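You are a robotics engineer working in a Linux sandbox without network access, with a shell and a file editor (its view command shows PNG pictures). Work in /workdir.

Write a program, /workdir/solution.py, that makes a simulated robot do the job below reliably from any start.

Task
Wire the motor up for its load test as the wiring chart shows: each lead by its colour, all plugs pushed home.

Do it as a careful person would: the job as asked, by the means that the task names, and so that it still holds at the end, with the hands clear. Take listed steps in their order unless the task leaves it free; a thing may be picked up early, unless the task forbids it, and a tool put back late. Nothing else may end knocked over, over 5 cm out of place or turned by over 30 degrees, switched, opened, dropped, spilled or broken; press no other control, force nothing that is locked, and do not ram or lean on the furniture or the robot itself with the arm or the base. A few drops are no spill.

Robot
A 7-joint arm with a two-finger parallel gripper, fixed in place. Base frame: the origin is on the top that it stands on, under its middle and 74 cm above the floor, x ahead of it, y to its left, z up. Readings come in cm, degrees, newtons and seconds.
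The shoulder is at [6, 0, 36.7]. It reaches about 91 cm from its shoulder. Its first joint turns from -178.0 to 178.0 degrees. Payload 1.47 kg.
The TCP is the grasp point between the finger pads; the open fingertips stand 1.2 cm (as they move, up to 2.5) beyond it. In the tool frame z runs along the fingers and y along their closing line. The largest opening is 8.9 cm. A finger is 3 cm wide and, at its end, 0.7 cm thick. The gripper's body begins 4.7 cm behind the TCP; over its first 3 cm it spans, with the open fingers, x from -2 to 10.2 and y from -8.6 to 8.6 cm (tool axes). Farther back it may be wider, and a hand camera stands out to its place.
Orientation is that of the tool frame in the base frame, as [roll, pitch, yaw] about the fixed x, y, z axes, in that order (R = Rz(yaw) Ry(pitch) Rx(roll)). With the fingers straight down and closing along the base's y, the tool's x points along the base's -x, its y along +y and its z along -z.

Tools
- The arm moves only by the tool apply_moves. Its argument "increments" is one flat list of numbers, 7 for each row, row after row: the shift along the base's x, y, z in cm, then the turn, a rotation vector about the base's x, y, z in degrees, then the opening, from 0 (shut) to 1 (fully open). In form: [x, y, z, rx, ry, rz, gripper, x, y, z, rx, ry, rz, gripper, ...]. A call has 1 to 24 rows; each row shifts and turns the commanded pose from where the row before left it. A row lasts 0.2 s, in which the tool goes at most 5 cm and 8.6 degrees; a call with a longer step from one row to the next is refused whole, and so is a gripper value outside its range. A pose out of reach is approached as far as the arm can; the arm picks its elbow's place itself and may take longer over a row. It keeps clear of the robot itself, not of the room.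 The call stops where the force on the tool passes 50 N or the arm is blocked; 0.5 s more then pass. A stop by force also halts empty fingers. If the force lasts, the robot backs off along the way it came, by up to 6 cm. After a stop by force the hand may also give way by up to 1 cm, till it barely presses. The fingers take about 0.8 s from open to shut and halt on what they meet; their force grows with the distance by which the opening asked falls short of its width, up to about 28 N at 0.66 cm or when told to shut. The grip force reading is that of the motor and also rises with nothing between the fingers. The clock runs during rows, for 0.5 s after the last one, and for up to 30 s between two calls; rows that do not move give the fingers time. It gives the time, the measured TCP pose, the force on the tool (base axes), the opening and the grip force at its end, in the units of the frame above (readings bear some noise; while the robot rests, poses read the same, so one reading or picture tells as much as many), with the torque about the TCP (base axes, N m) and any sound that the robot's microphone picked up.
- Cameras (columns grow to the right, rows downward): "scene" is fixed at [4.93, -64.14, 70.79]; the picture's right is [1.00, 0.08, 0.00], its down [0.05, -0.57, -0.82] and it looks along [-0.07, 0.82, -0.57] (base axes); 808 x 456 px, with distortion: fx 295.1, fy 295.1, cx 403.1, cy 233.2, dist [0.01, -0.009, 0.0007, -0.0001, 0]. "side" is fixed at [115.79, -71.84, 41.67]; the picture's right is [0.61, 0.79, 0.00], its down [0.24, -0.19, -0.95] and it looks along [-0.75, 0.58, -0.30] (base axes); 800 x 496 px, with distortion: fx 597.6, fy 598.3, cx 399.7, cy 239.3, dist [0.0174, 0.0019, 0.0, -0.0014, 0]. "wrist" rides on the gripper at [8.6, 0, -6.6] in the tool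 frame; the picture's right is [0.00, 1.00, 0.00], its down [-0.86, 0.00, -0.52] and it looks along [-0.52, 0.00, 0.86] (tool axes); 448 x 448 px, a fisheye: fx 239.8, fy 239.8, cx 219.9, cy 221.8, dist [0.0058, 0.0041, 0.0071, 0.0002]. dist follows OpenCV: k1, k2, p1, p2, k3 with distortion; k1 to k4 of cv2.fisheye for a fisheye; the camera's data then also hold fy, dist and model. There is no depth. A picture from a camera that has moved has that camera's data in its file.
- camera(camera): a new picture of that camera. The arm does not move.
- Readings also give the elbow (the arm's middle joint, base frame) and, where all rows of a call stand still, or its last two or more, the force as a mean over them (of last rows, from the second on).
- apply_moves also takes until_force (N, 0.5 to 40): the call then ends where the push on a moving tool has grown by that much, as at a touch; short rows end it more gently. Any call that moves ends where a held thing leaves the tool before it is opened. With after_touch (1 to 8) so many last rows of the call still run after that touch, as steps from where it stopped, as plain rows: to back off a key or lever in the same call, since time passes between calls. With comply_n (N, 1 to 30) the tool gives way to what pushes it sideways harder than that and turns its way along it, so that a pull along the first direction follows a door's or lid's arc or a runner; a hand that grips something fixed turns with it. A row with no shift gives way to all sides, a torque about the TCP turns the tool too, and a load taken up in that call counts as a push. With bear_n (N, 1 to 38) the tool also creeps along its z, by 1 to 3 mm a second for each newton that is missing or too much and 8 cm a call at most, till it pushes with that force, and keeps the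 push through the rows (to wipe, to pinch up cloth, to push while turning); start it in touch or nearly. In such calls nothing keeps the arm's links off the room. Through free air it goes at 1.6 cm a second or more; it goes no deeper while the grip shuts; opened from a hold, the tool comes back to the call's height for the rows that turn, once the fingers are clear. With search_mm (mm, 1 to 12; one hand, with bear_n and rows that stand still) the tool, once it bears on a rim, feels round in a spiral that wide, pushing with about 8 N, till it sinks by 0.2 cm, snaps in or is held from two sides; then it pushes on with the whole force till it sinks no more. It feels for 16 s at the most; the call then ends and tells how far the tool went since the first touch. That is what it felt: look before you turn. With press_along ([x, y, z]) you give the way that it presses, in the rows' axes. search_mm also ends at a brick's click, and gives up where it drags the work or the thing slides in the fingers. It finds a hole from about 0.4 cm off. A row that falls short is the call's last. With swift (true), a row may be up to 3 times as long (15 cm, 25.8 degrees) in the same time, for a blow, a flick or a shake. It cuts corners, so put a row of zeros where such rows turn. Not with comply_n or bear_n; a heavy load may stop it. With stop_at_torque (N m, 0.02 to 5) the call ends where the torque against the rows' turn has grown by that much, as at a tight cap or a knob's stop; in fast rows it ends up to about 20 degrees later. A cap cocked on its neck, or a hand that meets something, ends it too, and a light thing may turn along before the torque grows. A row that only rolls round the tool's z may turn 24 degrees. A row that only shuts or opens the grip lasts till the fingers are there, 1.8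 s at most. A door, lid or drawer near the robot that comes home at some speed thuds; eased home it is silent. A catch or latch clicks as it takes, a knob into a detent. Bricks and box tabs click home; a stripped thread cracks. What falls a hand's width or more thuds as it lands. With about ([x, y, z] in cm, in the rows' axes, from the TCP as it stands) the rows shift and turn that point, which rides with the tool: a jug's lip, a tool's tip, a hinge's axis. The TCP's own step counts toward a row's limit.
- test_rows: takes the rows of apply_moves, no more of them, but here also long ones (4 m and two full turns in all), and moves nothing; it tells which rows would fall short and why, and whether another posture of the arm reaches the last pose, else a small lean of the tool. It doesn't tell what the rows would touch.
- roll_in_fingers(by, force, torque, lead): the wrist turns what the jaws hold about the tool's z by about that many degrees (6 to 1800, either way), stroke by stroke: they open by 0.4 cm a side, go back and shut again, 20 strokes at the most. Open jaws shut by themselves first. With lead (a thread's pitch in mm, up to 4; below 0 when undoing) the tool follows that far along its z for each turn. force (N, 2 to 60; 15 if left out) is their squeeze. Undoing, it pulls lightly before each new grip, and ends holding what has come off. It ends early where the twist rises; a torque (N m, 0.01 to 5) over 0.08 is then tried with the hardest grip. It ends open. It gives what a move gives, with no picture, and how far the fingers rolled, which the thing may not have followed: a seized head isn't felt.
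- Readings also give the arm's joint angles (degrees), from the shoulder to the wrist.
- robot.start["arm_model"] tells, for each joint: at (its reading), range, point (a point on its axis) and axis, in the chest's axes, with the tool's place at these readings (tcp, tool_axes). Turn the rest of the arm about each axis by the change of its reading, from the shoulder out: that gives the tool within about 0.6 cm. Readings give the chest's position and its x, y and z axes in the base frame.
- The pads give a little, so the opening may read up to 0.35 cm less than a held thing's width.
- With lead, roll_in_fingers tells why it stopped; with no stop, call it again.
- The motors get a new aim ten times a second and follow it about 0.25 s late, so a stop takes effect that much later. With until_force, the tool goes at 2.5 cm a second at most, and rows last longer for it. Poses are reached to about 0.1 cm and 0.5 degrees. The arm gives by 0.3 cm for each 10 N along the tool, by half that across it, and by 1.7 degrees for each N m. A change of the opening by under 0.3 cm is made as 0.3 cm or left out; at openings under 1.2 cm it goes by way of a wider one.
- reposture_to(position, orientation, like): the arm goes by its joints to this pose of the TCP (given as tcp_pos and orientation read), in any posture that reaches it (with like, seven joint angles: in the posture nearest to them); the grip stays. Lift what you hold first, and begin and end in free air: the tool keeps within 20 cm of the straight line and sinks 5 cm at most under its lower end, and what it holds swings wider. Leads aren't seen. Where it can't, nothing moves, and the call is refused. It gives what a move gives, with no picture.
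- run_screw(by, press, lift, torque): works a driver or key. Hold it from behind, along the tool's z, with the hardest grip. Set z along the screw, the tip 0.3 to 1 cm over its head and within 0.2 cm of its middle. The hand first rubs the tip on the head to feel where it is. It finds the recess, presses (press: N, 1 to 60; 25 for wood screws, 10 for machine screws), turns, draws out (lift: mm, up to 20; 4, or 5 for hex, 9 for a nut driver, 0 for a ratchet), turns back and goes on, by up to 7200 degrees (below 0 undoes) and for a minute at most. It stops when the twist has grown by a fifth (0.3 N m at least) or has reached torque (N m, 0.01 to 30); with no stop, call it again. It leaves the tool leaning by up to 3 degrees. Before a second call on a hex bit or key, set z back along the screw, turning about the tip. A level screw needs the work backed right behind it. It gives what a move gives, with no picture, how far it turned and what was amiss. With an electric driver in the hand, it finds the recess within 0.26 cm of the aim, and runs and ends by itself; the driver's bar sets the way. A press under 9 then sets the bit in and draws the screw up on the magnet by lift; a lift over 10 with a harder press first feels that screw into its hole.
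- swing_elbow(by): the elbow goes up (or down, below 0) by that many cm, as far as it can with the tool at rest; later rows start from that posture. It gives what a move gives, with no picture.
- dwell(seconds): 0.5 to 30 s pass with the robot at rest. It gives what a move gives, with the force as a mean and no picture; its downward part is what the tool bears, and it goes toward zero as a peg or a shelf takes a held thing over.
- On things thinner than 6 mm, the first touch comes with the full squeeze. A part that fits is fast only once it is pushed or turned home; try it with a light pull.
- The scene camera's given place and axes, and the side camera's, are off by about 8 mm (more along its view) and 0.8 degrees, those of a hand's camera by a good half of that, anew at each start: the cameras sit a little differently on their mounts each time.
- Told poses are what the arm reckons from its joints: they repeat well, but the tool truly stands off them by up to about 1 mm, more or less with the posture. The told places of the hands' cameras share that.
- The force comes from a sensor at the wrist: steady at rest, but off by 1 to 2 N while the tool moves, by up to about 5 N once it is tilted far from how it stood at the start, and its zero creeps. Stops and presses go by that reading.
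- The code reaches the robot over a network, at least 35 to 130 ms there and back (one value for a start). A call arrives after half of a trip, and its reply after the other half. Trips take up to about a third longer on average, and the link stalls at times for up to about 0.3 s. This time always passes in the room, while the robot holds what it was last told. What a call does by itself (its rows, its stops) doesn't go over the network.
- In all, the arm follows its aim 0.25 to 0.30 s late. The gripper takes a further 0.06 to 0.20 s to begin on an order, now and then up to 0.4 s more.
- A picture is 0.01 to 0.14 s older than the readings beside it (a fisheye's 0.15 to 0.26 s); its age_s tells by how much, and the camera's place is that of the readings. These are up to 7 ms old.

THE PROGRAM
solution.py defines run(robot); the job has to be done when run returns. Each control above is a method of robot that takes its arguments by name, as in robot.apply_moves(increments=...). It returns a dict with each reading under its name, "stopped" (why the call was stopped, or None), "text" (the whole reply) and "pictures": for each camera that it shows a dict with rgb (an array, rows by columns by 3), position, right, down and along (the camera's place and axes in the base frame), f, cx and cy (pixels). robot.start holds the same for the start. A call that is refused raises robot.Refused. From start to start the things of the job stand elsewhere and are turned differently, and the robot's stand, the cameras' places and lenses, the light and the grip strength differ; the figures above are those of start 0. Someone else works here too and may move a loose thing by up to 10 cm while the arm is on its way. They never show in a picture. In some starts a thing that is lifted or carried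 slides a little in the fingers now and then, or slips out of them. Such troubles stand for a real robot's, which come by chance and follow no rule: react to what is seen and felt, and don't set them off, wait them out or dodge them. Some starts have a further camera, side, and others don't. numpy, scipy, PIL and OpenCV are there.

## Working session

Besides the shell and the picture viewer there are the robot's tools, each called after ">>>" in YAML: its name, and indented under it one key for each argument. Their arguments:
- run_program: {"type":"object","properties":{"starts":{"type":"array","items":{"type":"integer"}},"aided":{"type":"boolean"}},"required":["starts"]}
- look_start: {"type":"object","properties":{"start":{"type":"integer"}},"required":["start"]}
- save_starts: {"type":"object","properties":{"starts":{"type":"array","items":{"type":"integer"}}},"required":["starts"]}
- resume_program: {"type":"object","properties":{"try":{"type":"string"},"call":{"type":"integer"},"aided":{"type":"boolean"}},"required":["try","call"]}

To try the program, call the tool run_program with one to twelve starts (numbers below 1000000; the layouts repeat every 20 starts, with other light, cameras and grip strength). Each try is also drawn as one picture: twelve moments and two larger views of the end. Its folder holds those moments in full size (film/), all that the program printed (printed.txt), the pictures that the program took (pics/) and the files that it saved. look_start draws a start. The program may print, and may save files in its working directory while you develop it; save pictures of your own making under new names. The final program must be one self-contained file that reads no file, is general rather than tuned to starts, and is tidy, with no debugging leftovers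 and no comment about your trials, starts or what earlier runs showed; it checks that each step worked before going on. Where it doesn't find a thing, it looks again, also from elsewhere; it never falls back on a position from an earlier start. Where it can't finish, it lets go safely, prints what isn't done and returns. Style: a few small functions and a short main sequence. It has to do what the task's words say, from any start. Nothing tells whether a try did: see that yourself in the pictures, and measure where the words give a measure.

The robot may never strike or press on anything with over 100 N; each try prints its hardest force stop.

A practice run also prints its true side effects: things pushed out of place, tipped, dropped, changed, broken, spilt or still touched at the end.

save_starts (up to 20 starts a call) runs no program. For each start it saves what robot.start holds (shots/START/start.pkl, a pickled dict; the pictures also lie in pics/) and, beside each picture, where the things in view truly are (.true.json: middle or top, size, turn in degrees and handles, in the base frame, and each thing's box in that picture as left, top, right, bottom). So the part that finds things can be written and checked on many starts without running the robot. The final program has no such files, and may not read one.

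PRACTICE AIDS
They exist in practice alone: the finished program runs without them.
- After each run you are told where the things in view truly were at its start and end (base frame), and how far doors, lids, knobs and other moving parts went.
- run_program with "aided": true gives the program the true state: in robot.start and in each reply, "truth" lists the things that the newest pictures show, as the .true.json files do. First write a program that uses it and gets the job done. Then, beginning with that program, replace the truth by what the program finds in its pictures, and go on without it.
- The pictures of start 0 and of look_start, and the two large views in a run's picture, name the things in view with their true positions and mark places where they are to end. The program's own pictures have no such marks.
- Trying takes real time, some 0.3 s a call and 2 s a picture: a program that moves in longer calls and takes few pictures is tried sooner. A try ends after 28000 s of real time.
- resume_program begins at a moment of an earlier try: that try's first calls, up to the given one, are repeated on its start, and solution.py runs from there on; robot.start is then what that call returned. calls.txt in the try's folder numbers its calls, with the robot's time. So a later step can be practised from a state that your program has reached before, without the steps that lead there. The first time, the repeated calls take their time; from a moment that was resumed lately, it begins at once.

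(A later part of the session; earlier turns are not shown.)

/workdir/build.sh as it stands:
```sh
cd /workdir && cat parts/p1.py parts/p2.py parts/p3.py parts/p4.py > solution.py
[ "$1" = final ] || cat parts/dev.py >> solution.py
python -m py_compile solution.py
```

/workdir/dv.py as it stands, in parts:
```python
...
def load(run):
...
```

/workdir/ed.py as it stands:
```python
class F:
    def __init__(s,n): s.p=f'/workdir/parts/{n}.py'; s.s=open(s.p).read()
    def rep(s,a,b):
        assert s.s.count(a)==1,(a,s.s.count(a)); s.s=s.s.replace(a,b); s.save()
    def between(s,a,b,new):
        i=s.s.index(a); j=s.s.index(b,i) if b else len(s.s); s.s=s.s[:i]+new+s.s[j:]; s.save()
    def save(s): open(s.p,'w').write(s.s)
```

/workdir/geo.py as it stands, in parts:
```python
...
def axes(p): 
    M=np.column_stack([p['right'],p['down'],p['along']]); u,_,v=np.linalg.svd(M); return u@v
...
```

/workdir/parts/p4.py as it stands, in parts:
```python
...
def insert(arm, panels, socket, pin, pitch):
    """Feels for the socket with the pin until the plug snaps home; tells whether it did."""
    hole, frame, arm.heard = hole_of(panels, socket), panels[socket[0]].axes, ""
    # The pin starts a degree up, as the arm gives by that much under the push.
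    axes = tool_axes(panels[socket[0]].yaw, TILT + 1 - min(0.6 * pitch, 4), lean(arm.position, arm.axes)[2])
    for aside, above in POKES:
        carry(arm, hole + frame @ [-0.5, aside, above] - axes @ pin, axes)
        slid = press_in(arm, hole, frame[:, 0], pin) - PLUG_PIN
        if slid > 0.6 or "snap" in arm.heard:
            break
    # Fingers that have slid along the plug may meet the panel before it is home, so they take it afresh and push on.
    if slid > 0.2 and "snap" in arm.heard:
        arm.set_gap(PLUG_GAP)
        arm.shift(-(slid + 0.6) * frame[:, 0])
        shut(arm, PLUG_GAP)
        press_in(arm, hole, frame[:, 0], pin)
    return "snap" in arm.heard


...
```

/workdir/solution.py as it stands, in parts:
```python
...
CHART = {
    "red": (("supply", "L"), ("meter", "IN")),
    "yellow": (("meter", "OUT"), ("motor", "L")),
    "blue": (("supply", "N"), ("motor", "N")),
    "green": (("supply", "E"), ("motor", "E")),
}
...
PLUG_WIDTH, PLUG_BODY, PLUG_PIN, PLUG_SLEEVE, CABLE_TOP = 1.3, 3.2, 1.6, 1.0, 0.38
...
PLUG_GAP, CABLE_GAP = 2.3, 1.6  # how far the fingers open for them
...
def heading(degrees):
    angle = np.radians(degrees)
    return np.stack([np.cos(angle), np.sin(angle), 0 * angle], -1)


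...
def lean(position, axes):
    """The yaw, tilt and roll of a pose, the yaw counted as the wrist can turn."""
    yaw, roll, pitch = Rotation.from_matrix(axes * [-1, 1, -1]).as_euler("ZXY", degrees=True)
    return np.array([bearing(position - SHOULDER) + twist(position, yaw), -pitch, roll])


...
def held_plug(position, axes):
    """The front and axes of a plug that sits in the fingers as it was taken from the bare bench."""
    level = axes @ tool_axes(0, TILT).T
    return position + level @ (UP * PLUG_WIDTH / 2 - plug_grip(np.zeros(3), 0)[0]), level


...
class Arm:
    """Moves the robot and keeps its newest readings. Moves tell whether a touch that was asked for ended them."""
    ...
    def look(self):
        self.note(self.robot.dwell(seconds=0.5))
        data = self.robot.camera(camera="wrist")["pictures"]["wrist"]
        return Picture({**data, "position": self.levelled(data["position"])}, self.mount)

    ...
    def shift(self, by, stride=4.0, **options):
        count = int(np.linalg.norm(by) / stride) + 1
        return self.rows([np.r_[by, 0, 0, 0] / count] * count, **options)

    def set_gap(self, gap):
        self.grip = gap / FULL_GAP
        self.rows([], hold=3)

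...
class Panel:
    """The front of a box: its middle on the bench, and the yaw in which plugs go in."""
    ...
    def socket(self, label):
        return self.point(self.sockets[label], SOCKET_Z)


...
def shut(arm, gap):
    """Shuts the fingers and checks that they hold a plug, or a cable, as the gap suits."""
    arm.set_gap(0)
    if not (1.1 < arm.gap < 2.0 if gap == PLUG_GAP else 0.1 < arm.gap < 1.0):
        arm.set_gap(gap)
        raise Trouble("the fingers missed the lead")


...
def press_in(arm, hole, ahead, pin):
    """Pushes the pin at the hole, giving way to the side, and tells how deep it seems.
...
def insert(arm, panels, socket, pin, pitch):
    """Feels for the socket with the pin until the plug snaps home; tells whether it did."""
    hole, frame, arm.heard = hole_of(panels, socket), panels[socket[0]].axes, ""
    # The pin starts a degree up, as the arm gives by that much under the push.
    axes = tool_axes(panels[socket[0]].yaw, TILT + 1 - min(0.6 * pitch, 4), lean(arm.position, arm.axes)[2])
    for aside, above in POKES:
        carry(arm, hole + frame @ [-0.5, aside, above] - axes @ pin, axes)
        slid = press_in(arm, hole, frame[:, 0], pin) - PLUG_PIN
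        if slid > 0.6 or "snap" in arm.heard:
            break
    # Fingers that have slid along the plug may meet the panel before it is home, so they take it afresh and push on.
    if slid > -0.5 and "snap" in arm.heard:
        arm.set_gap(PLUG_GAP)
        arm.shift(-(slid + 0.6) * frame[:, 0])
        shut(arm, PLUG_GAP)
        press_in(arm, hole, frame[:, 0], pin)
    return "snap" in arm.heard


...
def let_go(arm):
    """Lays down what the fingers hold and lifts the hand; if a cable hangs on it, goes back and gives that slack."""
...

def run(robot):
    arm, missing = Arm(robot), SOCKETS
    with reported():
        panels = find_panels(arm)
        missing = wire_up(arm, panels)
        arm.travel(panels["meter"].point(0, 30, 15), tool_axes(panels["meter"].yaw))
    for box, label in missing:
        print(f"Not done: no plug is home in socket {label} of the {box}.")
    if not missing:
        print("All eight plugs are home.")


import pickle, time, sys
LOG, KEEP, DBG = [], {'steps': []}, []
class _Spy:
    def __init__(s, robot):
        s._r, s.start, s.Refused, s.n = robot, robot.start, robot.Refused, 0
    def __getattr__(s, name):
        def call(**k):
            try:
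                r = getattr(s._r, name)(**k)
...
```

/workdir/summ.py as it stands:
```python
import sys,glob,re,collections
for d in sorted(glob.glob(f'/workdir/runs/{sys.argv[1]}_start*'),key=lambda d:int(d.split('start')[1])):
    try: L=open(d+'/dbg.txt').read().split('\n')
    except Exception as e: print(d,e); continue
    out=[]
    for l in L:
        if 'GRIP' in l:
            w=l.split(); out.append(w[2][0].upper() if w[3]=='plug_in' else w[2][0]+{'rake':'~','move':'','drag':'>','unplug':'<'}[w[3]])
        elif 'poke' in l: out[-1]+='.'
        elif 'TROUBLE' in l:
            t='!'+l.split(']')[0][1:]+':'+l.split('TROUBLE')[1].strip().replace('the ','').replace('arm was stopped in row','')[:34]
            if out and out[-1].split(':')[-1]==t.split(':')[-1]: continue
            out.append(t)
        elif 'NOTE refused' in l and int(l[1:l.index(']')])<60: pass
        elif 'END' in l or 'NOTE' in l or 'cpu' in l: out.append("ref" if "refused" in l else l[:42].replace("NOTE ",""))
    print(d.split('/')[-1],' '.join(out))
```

```bash
cd /workdir && python summ.py 037; grep poke runs/037_start291/dbg.txt | tr '\n' ';'; python - <<'EOF'
import pickle,numpy as np
LOG,KEEP=pickle.load(open('/workdir/runs/036_start291/log.pkl','rb'))
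src=''.join(open(f'/workdir/parts/p{i}.py').read() for i in (1,2,3,4))
tail='''

def run(robot):
    arm = Arm(robot); arm.grip = 0; arm.bench_plane = np.array(%r); arm.heard = "snap"
    panel = Panel("motor", *%r); hole, ahead = panel.socket("L"), panel.axes[:, 0]
    front, level = held_plug(arm.position, arm.axes)
    pin = (front + level @ [PLUG_PIN, 0, 0] - arm.position) @ arm.axes
    slid = (arm.position + arm.axes @ pin - hole) @ ahead - PLUG_PIN
    print("slid", slid)
    if AGAIN:
        arm.set_gap(PLUG_GAP)
        arm.shift(-(slid + 0.6) * ahead)
        shut(arm, PLUG_GAP)
        print("depth", (arm.position + arm.axes @ pin - hole) @ ahead)
        print("depth", press_in(arm, hole, ahead, pin))
    arm.set_gap(PLUG_GAP)
    arm.shift(-0.5 * ahead)
    let_go(arm)
    arm.look()
''' % (KEEP['plane'].tolist(), [float(v) for v in KEEP['panels']['motor']])
open('/workdir/probe_a.py','w').write(src+tail.replace('AGAIN','False'))
open('/workdir/probe_b.py','w').write(src+tail.replace('AGAIN','True'))
EOF
cp probe_a.py solution.py
```

```text
037_start291 ref y~ b~ b> y~ g> y> r g> g> y> R.. R.. Y.. g~ g> y> Y.. g> B.. b g> B.. G.... G.. [975] END 8 short 0.06 cpu 117
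[375]   poke True F 17.09 d 1.45;[385]   poke True F 17.66 d 1.23;[431]   poke True F 22.22 d 1.61;[443]   poke True F 19.67 d 1.2;[492]   poke True F 17.75 d 1.66;[507]   poke True F 18.01 d 1.46;[627]   poke True F 18.43 d 1.54;[640]   poke True F 18.44 d 1.1;[710]   poke True F 19.3 d 1.4;[718]   poke True F 19.3 d 1.07;[819]   poke True F 17.93 d 1.68;[834]   poke True F 19.68 d 1.36;[870]   poke False F 8.49 d -0.03;[876]   poke False F 8.82 d -0.13;[890]   poke True F 17.64 d 1.43;[899]   poke True F 21.6 d 1.2;[947]   poke True F 17.76 d 1.66;[961]   poke True F 16.72 d 1.29;
```

>>> resume_program:
  try: "036_start291"
  call: 730
  aided: false

```text
start 291: the program ran to its end; ended at 1743 s after 5 calls; force stops 0; side effects: none; picture: runs/038_start291/film.png
truly, at the start (base frame, cm): red test lead middle [32.4, -19.0, 0.4]; red test plug middle [17.6, -20.8, 0.7], turned 162.0 degrees; red test plug middle [47.3, -17.2, 0.7], turned 8.0 degrees; yellow test lead middle [72.8, -10.1, 0.3]; yellow test plug middle [57.9, -11.8, 0.7], turned -141.0 degrees; yellow test plug middle [87.2, -7.1, 0.7], turned -156.0 degrees; blue test lead middle [57.9, -15.8, 0.3]; blue test plug middle [29.2, -10.8, 0.7], turned -126.0 degrees; blue test plug middle [86.6, -21.8, 0.7], turned 41.0 degrees; green test lead middle [41.3, -17.6, 0.4]; green test plug middle [7.6, -19.8, 0.7], turned -152.0 degrees; green test plug middle [74.8, -15.9, 0.7], turned 5.0 degrees
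truly, at the end (base frame, cm): red test lead middle [32.8, -19.0, 0.4]; red test plug middle [17.9, -20.8, 0.7], turned 140.0 degrees; red test plug middle [47.7, -16.9, 0.7], turned 30.0 degrees; yellow test lead middle [71.6, -14.1, 0.3]; yellow test plug middle [56.9, -14.4, 0.7], turned -126.0 degrees; yellow test plug middle [84.1, -8.7, 0.7], turned -42.0 degrees; blue test lead middle [54.5, -16.8, 0.3]; blue test plug middle [29.3, -17.8, 0.9], turned -79.0 degrees; blue test plug middle [77.6, -20.9, 0.7], turned -92.0 degrees; green test lead middle [40.6, -16.8, 0.5]; green test plug middle [7.6, -19.8, 0.7], turned -149.0 degrees; green test plug middle [71.3, -18.5, 0.7], turned -31.0 degrees
slid 0.38291420261639564
```

```bash
cd /workdir && rm probe_a.py probe_b.py && sh build.sh && python - <<'EOF'
s=open('solution.py').read()
s=s.replace('if slid > 0.2 and "snap" in arm.heard:','if slid > 0.2 and "snap" in arm.heard and socket in [pair[0] for pair in CHART.values()]:')
s=s.replace('if slid > 0.6 or "snap"','if slid > 0.9 or "snap"')
s+='''
_aim = aim
def aim(bench, picture, grip):
    tcp, axes = _aim(bench, picture, grip)
    if grip.use is plug_in:
        tcp = tcp + 0.6 * heading(lean(tcp, axes)[0])
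    return tcp, axes
def held_pin(arm, bench, colour):
    front, level = held_plug(arm.position, arm.axes)
    return (front + level @ [PLUG_PIN, 0, 0] - arm.position) @ arm.axes, 0
'''
open('solution.py','w').write(s)
EOF
python -m py_compile solution.py
```

```text
(no output)
```

>>> run_program:
  starts: [287]
  aided: false

```text
start 287: the program ran to its end; ended at 1714 s after 868 calls; force stops 0; side effects: none; picture: runs/039_start287/film.png
truly, at the start (base frame, cm): red test lead middle [41.3, -4.3, 0.3]; red test plug middle [27.0, -8.7, 0.7], turned -148.0 degrees; red test plug middle [55.5, 0.1, 0.7], turned 156.0 degrees; yellow test lead middle [61.0, -4.9, 0.3]; yellow test plug middle [46.2, -6.9, 0.7], turned -136.0 degrees; yellow test plug middle [75.7, -2.9, 0.7], turned 175.0 degrees; blue test lead middle [55.1, -13.0, 0.3]; blue test plug middle [25.7, -12.7, 0.7], turned -175.0 degrees; blue test plug middle [84.5, -13.3, 0.7], turned 161.0 degrees; green test lead middle [40.3, -18.3, 0.3]; green test plug middle [6.7, -14.2, 0.7], turned -153.0 degrees; green test plug middle [74.0, -22.3, 0.7], turned -163.0 degrees
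truly, at the end (base frame, cm): red test lead middle [42.7, -4.0, 2.6]; red test plug middle [35.8, 2.2, 4.2], turned 4.0 degrees; red test plug middle [46.8, 2.2, 4.2], turned -121.0 degrees; yellow test lead middle [59.8, -6.0, 3.4]; yellow test plug middle [53.2, 2.2, 4.2], turned -93.0 degrees; yellow test plug middle [64.2, 2.2, 4.2], turned -127.0 degrees; blue test lead middle [52.3, -9.1, 1.5]; blue test plug middle [31.0, 2.2, 4.2], turned 5.0 degrees; blue test plug middle [69.0, 2.2, 4.2], turned 159.0 degrees; green test lead middle [49.5, -10.0, 1.5]; green test plug middle [26.2, 2.2, 4.2], turned 179.0 degrees; green test plug middle [73.8, 2.1, 4.2], turned 161.0 degrees
```

```bash
cd /workdir && sh build.sh; python summ.py 039; grep "poke\|GRIP.*plug_in\|TROUBLE" runs/039_start287/dbg.txt | cut -c1-52 | tr '\n' ';'; python - <<'EOF'
import pickle
LOG,KEEP=pickle.load(open('/workdir/runs/039_start287/log.pkl','rb'))
print(); print({k:round(float(v),2) for k,v in KEEP['steps'][-1][1].items()})
EOF
```

```text
039_start287 ref r~ y> g> R.. r R. y> Y. Y.. B.. b B....... !678:blue plug did not go in b B. G.. G. [865] END 8 short 0.12 cpu 53
[175] GRIP red plug_in ('supply', 'L') cost 0 [28.01;[205]   poke True F 18.08 d 2.21;[215]   poke True F 25.03 d 1.0;[255] GRIP red plug_in ('meter', 'IN') cost 0 [57.23;[286]   poke True F 17.54 d 2.16;[326] GRIP yellow plug_in ('motor', 'L') cost 0 [73.;[359]   poke True F 17.51 d 2.13;[373] GRIP yellow plug_in ('meter', 'OUT') cost 0 [5;[405]   poke True F 19.82 d 2.16;[417]   poke True F 18.64 d 1.27;[431] GRIP blue plug_in ('supply', 'N') cost 0 [27.9;[460]   poke True F 19.27 d 2.25;[469]   poke True F 19.27 d 1.22;[509] GRIP blue plug_in ('motor', 'N') cost 0 [78.82;[545]   poke False F 28.88 d 2.34;[568]   poke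 False F 29.73 d 2.35;[588]   poke False F 28.65 d 1.43;[607]   poke False F 29.38 d 1.25;[628]   poke False F 28.56 d 1.88;[650]   poke False F 31.45 d 2.14;[673]   poke False F 30.5 d 2.34;[678] TROUBLE the blue plug did not go in;[716] GRIP blue plug_in ('motor', 'N') cost 5 [77.13;[751]   poke True F 19.92 d 2.23;[765] GRIP green plug_in ('supply', 'E') cost 0 [22.;[794]   poke True F 24.21 d 2.25;[802]   poke True F 24.21 d 0.97;[816] GRIP green plug_in ('motor', 'E') cost 0 [72.1;[851]   poke True F 20.2 d 2.27;
{('motor', 'N'): 0.05, ('supply', 'N'): 0.04, ('motor', 'E'): 0.12, ('supply', 'E'): 0.09, ('meter', 'IN'): -0.0, ('supply', 'L'): -0.03, ('meter', 'OUT'): 0.05, ('motor', 'L'): 0.05}
```

```bash
cd /workdir && python - <<'EOF'
from ed import F
f=F('p4')
f.rep('if slid > 0.6 or "snap"','if slid > SLIP or "snap"')
f.rep('if slid > 0.2 and "snap"','if slid > SLIP and "snap"')
f=F('p1')
f.rep("FIRM_PUSH = 17.0  # seats a plug that has snapped in\n","FIRM_PUSH = 17.0  # seats a plug that has snapped in\nSLIP = 0.2  # a pin that seems to go this much deeper than its length has slid back in the fingers\n")
EOF
sh build.sh final && cp solution.py v11final.py && rm -rf parts_v11 && cp -r parts parts_v11 && awk 'length>120' solution.py; wc -l solution.py; python -m pyflakes solution.py 2>&1 | head; grep -n "open(\|pickle\|truth\|dbg" solution.py; diff v10final.py solution.py | grep -c '^[<>]'
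```

```text
1039 solution.py
python3.13: No module named pyflakes
81
```

>>> run_program:
  starts: [340,341,342,343,344,345,346,347,348,349]
  aided: false

```text
start 340: the program ran to its end; ended at 1409 s after 636 calls; force stops 0; side effects: none; picture: runs/040_start340/film.png
truly, at the start (base frame, cm): red test lead middle [33.2, -12.0, 0.3]; red test plug middle [18.9, -7.8, 0.7], turned 175.0 degrees; red test plug middle [47.5, -16.2, 0.7], turned 125.0 degrees; yellow test lead middle [70.2, -17.7, 0.6]; yellow test plug middle [58.9, -25.6, 0.7], turned 51.0 degrees; yellow test plug middle [84.6, -14.8, 0.7], turned 157.0 degrees; blue test lead middle [55.0, -15.1, 0.3]; blue test plug middle [26.2, -9.1, 0.7], turned 139.0 degrees; blue test plug middle [83.6, -20.8, 0.7], turned -159.0 degrees; green test lead middle [42.8, -20.8, 0.3]; green test plug middle [9.4, -26.7, 0.7], turned -155.0 degrees; green test plug middle [76.2, -14.8, 0.7], turned 14.0 degrees
truly, at the end (base frame, cm): red test lead middle [40.9, -15.9, 2.2]; red test plug middle [35.8, -7.8, 4.2], turned 8.0 degrees; red test plug middle [46.8, -7.8, 4.2], turned -20.0 degrees; yellow test lead middle [59.7, -16.1, 3.4]; yellow test plug middle [53.2, -7.8, 4.2], turned 164.0 degrees; yellow test plug middle [64.2, -7.8, 4.2], turned -19.0 degrees; blue test lead middle [49.3, -18.4, 1.6]; blue test plug middle [31.0, -7.8, 4.2], turned -156.0 degrees; blue test plug middle [69.0, -7.8, 4.2], turned 0.0 degrees; green test lead middle [49.2, -20.6, 1.4]; green test plug middle [26.2, -7.8, 4.2], turned 51.0 degrees; green test plug middle [73.8, -7.8, 4.2], turned -122.0 degrees
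Trouble: the red plug did not go in
All eight plugs are home.

start 341: the program ran to its end; ended at 1225 s after 571 calls; force stops 0; side effects: none; picture: runs/040_start341/film.png
truly, at the start (base frame, cm): red test lead middle [37.4, -15.2, 0.5]; red test plug middle [23.0, -18.6, 0.7], turned 43.0 degrees; red test plug middle [51.6, -10.6, 0.7], turned 50.0 degrees; yellow test lead middle [55.3, -17.4, 0.5]; yellow test plug middle [40.5, -19.5, 0.7], turned 5.0 degrees; yellow test plug middle [70.0, -15.4, 0.8], turned 93.0 degrees; blue test lead middle [54.6, -19.7, 0.3]; blue test plug middle [25.7, -14.2, 0.7], turned -128.0 degrees; blue test plug middle [83.4, -25.3, 0.7], turned 94.0 degrees; green test lead middle [48.9, -21.1, 0.3]; green test plug middle [15.7, -27.8, 0.7], turned 158.0 degrees; green test plug middle [82.1, -14.4, 0.7], turned 131.0 degrees
truly, at the end (base frame, cm): red test lead middle [40.0, -15.9, 3.1]; red test plug middle [35.8, -7.8, 4.2], turned 25.0 degrees; red test plug middle [46.8, -7.8, 4.2], turned -88.0 degrees; yellow test lead middle [59.8, -16.0, 3.4]; yellow test plug middle [53.2, -7.8, 4.2], turned 50.0 degrees; yellow test plug middle [64.2, -7.8, 4.2], turned 170.0 degrees; blue test lead middle [52.4, -18.8, 1.8]; blue test plug middle [31.0, -7.8, 4.2], turned 11.0 degrees; blue test plug middle [69.0, -7.8, 4.2], turned -102.0 degrees; green test lead middle [49.2, -19.9, 1.4]; green test plug middle [26.2, -7.8, 4.2], turned 45.0 degrees; green test plug middle [73.8, -7.8, 4.2], turned -180.0 degrees
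All eight plugs are home.

start 342: the program ran to its end; ended at 2597 s after 1104 calls; force stops 0; side effects: none; picture: runs/040_start342/film.png
truly, at the start (base frame, cm): red test lead middle [28.2, -10.9, 0.3]; red test plug middle [20.5, 1.8, 0.7], turned 118.0 degrees; red test plug middle [36.3, -23.4, 0.7], turned 88.0 degrees; yellow test lead middle [41.8, -39.9, 0.5]; yellow test plug middle [30.3, -30.5, 0.7], turned -36.0 degrees; yellow test plug middle [52.8, -50.0, 0.7], turned -160.0 degrees; blue test lead middle [42.3, -31.7, 0.3]; blue test plug middle [22.3, -10.2, 0.7], turned 140.0 degrees; blue test plug middle [62.3, -53.3, 0.7], turned 118.0 degrees; green test lead middle [38.5, -37.1, 0.3]; green test plug middle [17.1, -10.8, 0.7], turned 163.0 degrees; green test plug middle [60.0, -63.3, 0.7], turned 156.0 degrees
truly, at the end (base frame, cm): red test lead middle [32.2, -26.5, 3.5]; red test plug middle [33.9, -16.7, 4.2], turned 135.0 degrees; red test plug middle [41.7, -24.5, 4.2], turned 135.0 degrees; yellow test lead middle [44.6, -39.0, 2.7]; yellow test plug middle [46.2, -29.0, 4.2], turned 41.0 degrees; yellow test plug middle [54.0, -36.8, 4.2], turned 158.0 degrees; blue test lead middle [38.6, -33.9, 1.6]; blue test plug middle [30.5, -13.3, 4.2], turned 58.0 degrees; blue test plug middle [57.4, -40.2, 4.2], turned 152.0 degrees; green test lead middle [35.8, -32.6, 1.9]; green test plug middle [27.2, -9.9, 4.2], turned 132.0 degrees; green test plug middle [60.8, -43.6, 4.2], turned -162.0 degrees
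Trouble: the fingers did not get all the way down
Trouble: the fingers did not get all the way down
Trouble: the fingers did not get all the way down
Trouble: the lead is caught
All eight plugs are home.

start 343: the program ran to its end; ended at 2045 s after 911 calls; force stops 0; side effects: none; picture: runs/040_start343/film.png
truly, at the start (base frame, cm): red test lead middle [26.5, -11.1, 0.3]; red test plug middle [20.9, 2.7, 0.7], turned 127.0 degrees; red test plug middle [32.2, -24.9, 0.7], turned 71.0 degrees; yellow test lead middle [48.9, -38.7, 0.3]; yellow test plug middle [39.4, -27.2, 0.7], turned 165.0 degrees; yellow test plug middle [58.3, -50.2, 0.7], turned 117.0 degrees; blue test lead middle [33.3, -34.3, 0.3]; blue test plug middle [17.1, -10.0, 0.7], turned 78.0 degrees; blue test plug middle [49.7, -57.0, 0.7], turned -136.0 degrees; green test lead middle [36.4, -39.9, 0.3]; green test plug middle [12.2, -16.0, 0.7], turned 141.0 degrees; green test plug middle [60.5, -63.6, 0.7], turned 179.0 degrees
truly, at the end (base frame, cm): red test lead middle [31.6, -25.3, 3.0]; red test plug middle [33.9, -16.7, 4.2], turned 58.0 degrees; red test plug middle [41.7, -24.5, 4.2], turned -71.0 degrees; yellow test lead middle [45.1, -39.5, 3.4]; yellow test plug middle [46.3, -29.0, 4.2], turned 125.0 degrees; yellow test plug middle [54.0, -36.8, 4.2], turned 179.0 degrees; blue test lead middle [36.1, -35.9, 1.8]; blue test plug middle [30.6, -13.3, 4.2], turned -45.0 degrees; blue test plug middle [57.4, -40.1, 4.2], turned -75.0 degrees; green test lead middle [35.1, -34.0, 1.4]; green test plug middle [27.2, -9.9, 4.2], turned 134.0 degrees; green test plug middle [60.8, -43.5, 4.2], turned -160.0 degrees
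All eight plugs are home.

start 344: the program ran to its end; ended at 1101 s after 530 calls; force stops 0; side effects: none; picture: runs/040_start344/film.png
truly, at the start (base frame, cm): red test lead middle [32.3, -21.1, 0.3]; red test plug middle [17.6, -23.0, 0.7], turned -158.0 degrees; red test plug middle [47.1, -19.1, 0.7], turned 147.0 degrees; yellow test lead middle [69.4, -23.1, 0.3]; yellow test plug middle [54.5, -24.8, 0.7], turned -137.0 degrees; yellow test plug middle [84.1, -21.4, 0.7], turned 174.0 degrees; blue test lead middle [47.6, -22.7, 0.3]; blue test plug middle [18.9, -28.9, 0.7], turned -162.0 degrees; blue test plug middle [76.3, -16.5, 0.7], turned 174.0 degrees; green test lead middle [38.3, -33.2, 0.3]; green test plug middle [4.4, -32.0, 0.7], turned -149.0 degrees; green test plug middle [72.2, -34.4, 0.7], turned -159.0 degrees
truly, at the end (base frame, cm): red test lead middle [40.2, -21.0, 3.3]; red test plug middle [35.8, -12.8, 4.2], turned 87.0 degrees; red test plug middle [46.8, -12.8, 4.2], turned -6.0 degrees; yellow test lead middle [59.8, -21.0, 3.3]; yellow test plug middle [53.2, -12.8, 4.2], turned 17.0 degrees; yellow test plug middle [64.2, -12.8, 4.2], turned -156.0 degrees; blue test lead middle [48.0, -23.0, 1.8]; blue test plug middle [31.0, -12.8, 4.2], turned 167.0 degrees; blue test plug middle [69.0, -12.8, 4.2], turned -113.0 degrees; green test lead middle [49.7, -25.8, 1.4]; green test plug middle [26.2, -12.8, 4.2], turned 33.0 degrees; green test plug middle [73.8, -12.8, 4.2], turned -176.0 degrees
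All eight plugs are home.

start 345: the program ran to its end; ended at 1219 s after 578 calls; force stops 0; side effects: none; picture: runs/040_start345/film.png
truly, at the start (base frame, cm): red test lead middle [37.8, -25.7, 0.5]; red test plug middle [24.0, -20.4, 0.7], turned -22.0 degrees; red test plug middle [52.1, -28.0, 0.7], turned 10.0 degrees; yellow test lead middle [69.3, -14.8, 0.4]; yellow test plug middle [54.9, -19.4, 0.7], turned 167.0 degrees; yellow test plug middle [83.4, -10.5, 0.7], turned 151.0 degrees; blue test lead middle [52.7, -31.4, 0.3]; blue test plug middle [23.3, -31.4, 0.7], turned -168.0 degrees; blue test plug middle [82.1, -31.4, 0.7], turned 167.0 degrees; green test lead middle [39.9, -25.7, 0.3]; green test plug middle [6.1, -26.9, 0.7], turned 127.0 degrees; green test plug middle [73.8, -25.7, 0.7], turned -113.0 degrees
truly, at the end (base frame, cm): red test lead middle [42.3, -20.3, 2.5]; red test plug middle [35.8, -12.8, 4.2], turned -150.0 degrees; red test plug middle [46.8, -12.8, 4.2], turned 81.0 degrees; yellow test lead middle [58.9, -21.1, 3.7]; yellow test plug middle [53.2, -12.8, 4.2], turned 130.0 degrees; yellow test plug middle [64.2, -12.8, 4.2], turned -68.0 degrees; blue test lead middle [50.3, -24.7, 1.6]; blue test plug middle [31.0, -12.8, 4.2], turned 167.0 degrees; blue test plug middle [69.0, -12.8, 4.2], turned -77.0 degrees; green test lead middle [48.4, -23.7, 1.5]; green test plug middle [26.2, -12.8, 4.2], turned 159.0 degrees; green test plug middle [73.8, -12.8, 4.2], turned -173.0 degrees
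All eight plugs are home.

start 346: the program ran to its end; ended at 2190 s after 943 calls; force stops 0; side effects: none; picture: runs/040_start346/film.png
truly, at the start (base frame, cm): red test lead middle [31.9, -4.4, 0.3]; red test plug middle [17.4, -1.1, 0.7], turned -178.0 degrees; red test plug middle [46.4, -7.6, 0.7], turned 127.0 degrees; yellow test lead middle [69.1, -11.8, 0.4]; yellow test plug middle [54.5, -12.7, 0.7], turned 11.0 degrees; yellow test plug middle [83.9, -12.0, 0.7], turned 136.0 degrees; blue test lead middle [57.4, -14.8, 0.3]; blue test plug middle [28.9, -8.6, 0.7], turned -144.0 degrees; blue test plug middle [86.4, -18.9, 0.7], turned 161.0 degrees; green test lead middle [40.6, -13.4, 0.3]; green test plug middle [6.7, -15.6, 0.7], turned -161.0 degrees; green test plug middle [74.3, -10.9, 0.7], turned 3.0 degrees
truly, at the end (base frame, cm): red test lead middle [40.0, -10.9, 3.3]; red test plug middle [35.8, -2.8, 4.2], turned 6.0 degrees; red test plug middle [46.8, -2.8, 4.2], turned -149.0 degrees; yellow test lead middle [59.3, -11.0, 2.5]; yellow test plug middle [53.2, -2.8, 4.2], turned 79.0 degrees; yellow test plug middle [64.2, -2.8, 4.2], turned -166.0 degrees; blue test lead middle [51.1, -14.8, 1.7]; blue test plug middle [31.0, -2.8, 4.2], turned 42.0 degrees; blue test plug middle [69.0, -2.8, 4.2], turned -175.0 degrees; green test lead middle [48.8, -13.3, 1.5]; green test plug middle [26.2, -2.8, 4.2], turned 68.0 degrees; green test plug middle [73.8, -2.8, 4.2], turned -110.0 degrees
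Trouble: the fingers did not get all the way down
Trouble: the fingers did not get all the way down
Trouble: the fingers did not get all the way down
Trouble: the fingers did not get all the way down
Trouble: the fingers did not get all the way down
All eight plugs are home.

start 347: the program ran to its end; ended at 1342 s after 633 calls; force stops 0; side effects: none; picture: runs/040_start347/film.png
truly, at the start (base frame, cm): red test lead middle [41.3, -4.3, 0.3]; red test plug middle [27.0, -8.7, 0.7], turned -148.0 degrees; red test plug middle [55.5, 0.1, 0.7], turned 156.0 degrees; yellow test lead middle [61.0, -4.9, 0.3]; yellow test plug middle [46.2, -6.9, 0.7], turned -136.0 degrees; yellow test plug middle [75.7, -2.9, 0.7], turned 175.0 degrees; blue test lead middle [55.1, -13.0, 0.3]; blue test plug middle [25.7, -12.7, 0.7], turned -175.0 degrees; blue test plug middle [84.5, -13.3, 0.7], turned 161.0 degrees; green test lead middle [40.3, -18.3, 0.3]; green test plug middle [6.7, -14.2, 0.7], turned -153.0 degrees; green test plug middle [74.0, -22.3, 0.7], turned -163.0 degrees
truly, at the end (base frame, cm): red test lead middle [40.2, -5.9, 2.9]; red test plug middle [35.8, 2.2, 4.2], turned 35.0 degrees; red test plug middle [46.8, 2.2, 4.2], turned -177.0 degrees; yellow test lead middle [59.6, -6.0, 3.7]; yellow test plug middle [53.2, 2.2, 4.2], turned 0.0 degrees; yellow test plug middle [64.2, 2.2, 4.2], turned -43.0 degrees; blue test lead middle [52.1, -9.2, 1.6]; blue test plug middle [31.0, 2.2, 4.2], turned 16.0 degrees; blue test plug middle [69.0, 2.2, 4.2], turned -132.0 degrees; green test lead middle [49.3, -10.3, 1.5]; green test plug middle [26.2, 2.2, 4.2], turned 173.0 degrees; green test plug middle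 [73.8, 2.2, 4.2], turned -138.0 degrees
All eight plugs are home.

start 348: the program ran to its end; ended at 1580 s after 721 calls; force stops 0; side effects: none; picture: runs/040_start348/film.png
truly, at the start (base frame, cm): red test lead middle [40.8, -12.7, 0.5]; red test plug middle [26.5, -16.2, 0.7], turned 135.0 degrees; red test plug middle [54.9, -7.8, 0.7], turned 172.0 degrees; yellow test lead middle [64.0, -9.5, 0.3]; yellow test plug middle [49.1, -10.7, 0.7], turned -134.0 degrees; yellow test plug middle [78.8, -8.3, 0.7], turned -174.0 degrees; blue test lead middle [49.3, -12.6, 0.3]; blue test plug middle [19.9, -12.1, 0.7], turned -178.0 degrees; blue test plug middle [78.7, -13.1, 0.7], turned -175.0 degrees; green test lead middle [42.2, -22.4, 0.3]; green test plug middle [8.3, -23.6, 0.7], turned -145.0 degrees; green test plug middle [76.0, -21.2, 0.7], turned -155.0 degrees
truly, at the end (base frame, cm): red test lead middle [40.1, -16.0, 3.5]; red test plug middle [35.8, -7.8, 4.2], turned 18.0 degrees; red test plug middle [46.8, -7.8, 4.2], turned -154.0 degrees; yellow test lead middle [59.8, -16.0, 3.4]; yellow test plug middle [53.2, -7.8, 4.2], turned 131.0 degrees; yellow test plug middle [64.2, -7.8, 4.2], turned -113.0 degrees; blue test lead middle [51.8, -19.2, 1.4]; blue test plug middle [31.0, -7.8, 4.2], turned 113.0 degrees; blue test plug middle [69.0, -7.8, 4.2], turned -172.0 degrees; green test lead middle [49.4, -20.7, 1.5]; green test plug middle [26.2, -7.8, 4.2], turned 63.0 degrees; green test plug middle [73.8, -7.8, 4.2], turned 7.0 degrees
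Trouble: the fingers did not get all the way down
All eight plugs are home.

start 349: the program ran to its end; ended at 1199 s after 572 calls; force stops 0; side effects: none; picture: runs/040_start349/film.png
truly, at the start (base frame, cm): red test lead middle [41.7, -8.0, 0.3]; red test plug middle [27.1, -11.2, 0.7], turned -153.0 degrees; red test plug middle [56.2, -4.8, 0.7], turned 152.0 degrees; yellow test lead middle [61.0, -7.4, 0.3]; yellow test plug middle [46.1, -7.7, 0.7], turned -143.0 degrees; yellow test plug middle [75.9, -7.1, 0.7], turned 169.0 degrees; blue test lead middle [51.4, -19.9, 0.3]; blue test plug middle [22.1, -21.5, 0.7], turned -171.0 degrees; blue test plug middle [80.8, -18.3, 0.7], turned 165.0 degrees; green test lead middle [54.6, -15.1, 0.3]; green test plug middle [20.7, -15.6, 0.7], turned -146.0 degrees; green test plug middle [88.5, -14.6, 0.7], turned -156.0 degrees
truly, at the end (base frame, cm): red test lead middle [40.2, -11.1, 3.4]; red test plug middle [35.8, -2.8, 4.2], turned 73.0 degrees; red test plug middle [46.8, -2.8, 4.2], turned 167.0 degrees; yellow test lead middle [59.8, -11.0, 3.3]; yellow test plug middle [53.2, -2.8, 4.2], turned 61.0 degrees; yellow test plug middle [64.2, -2.8, 4.2], turned -160.0 degrees; blue test lead middle [51.3, -14.8, 1.6]; blue test plug middle [31.0, -2.8, 4.2], turned 41.0 degrees; blue test plug middle [69.0, -2.8, 4.2], turned -158.0 degrees; green test lead middle [50.6, -15.7, 1.4]; green test plug middle [26.2, -2.8, 4.2], turned 22.0 degrees; green test plug middle [73.8, -2.8, 4.2], turned -176.0 degrees
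All eight plugs are home.
```

```bash
cd /workdir && cmp solution.py v11final.py && cmp solution.py runs/040_start349/solution.py && echo "clean build in place" && ls runs | tail -3
```

```text
clean build in place
040_start347
040_start348
040_start349
```

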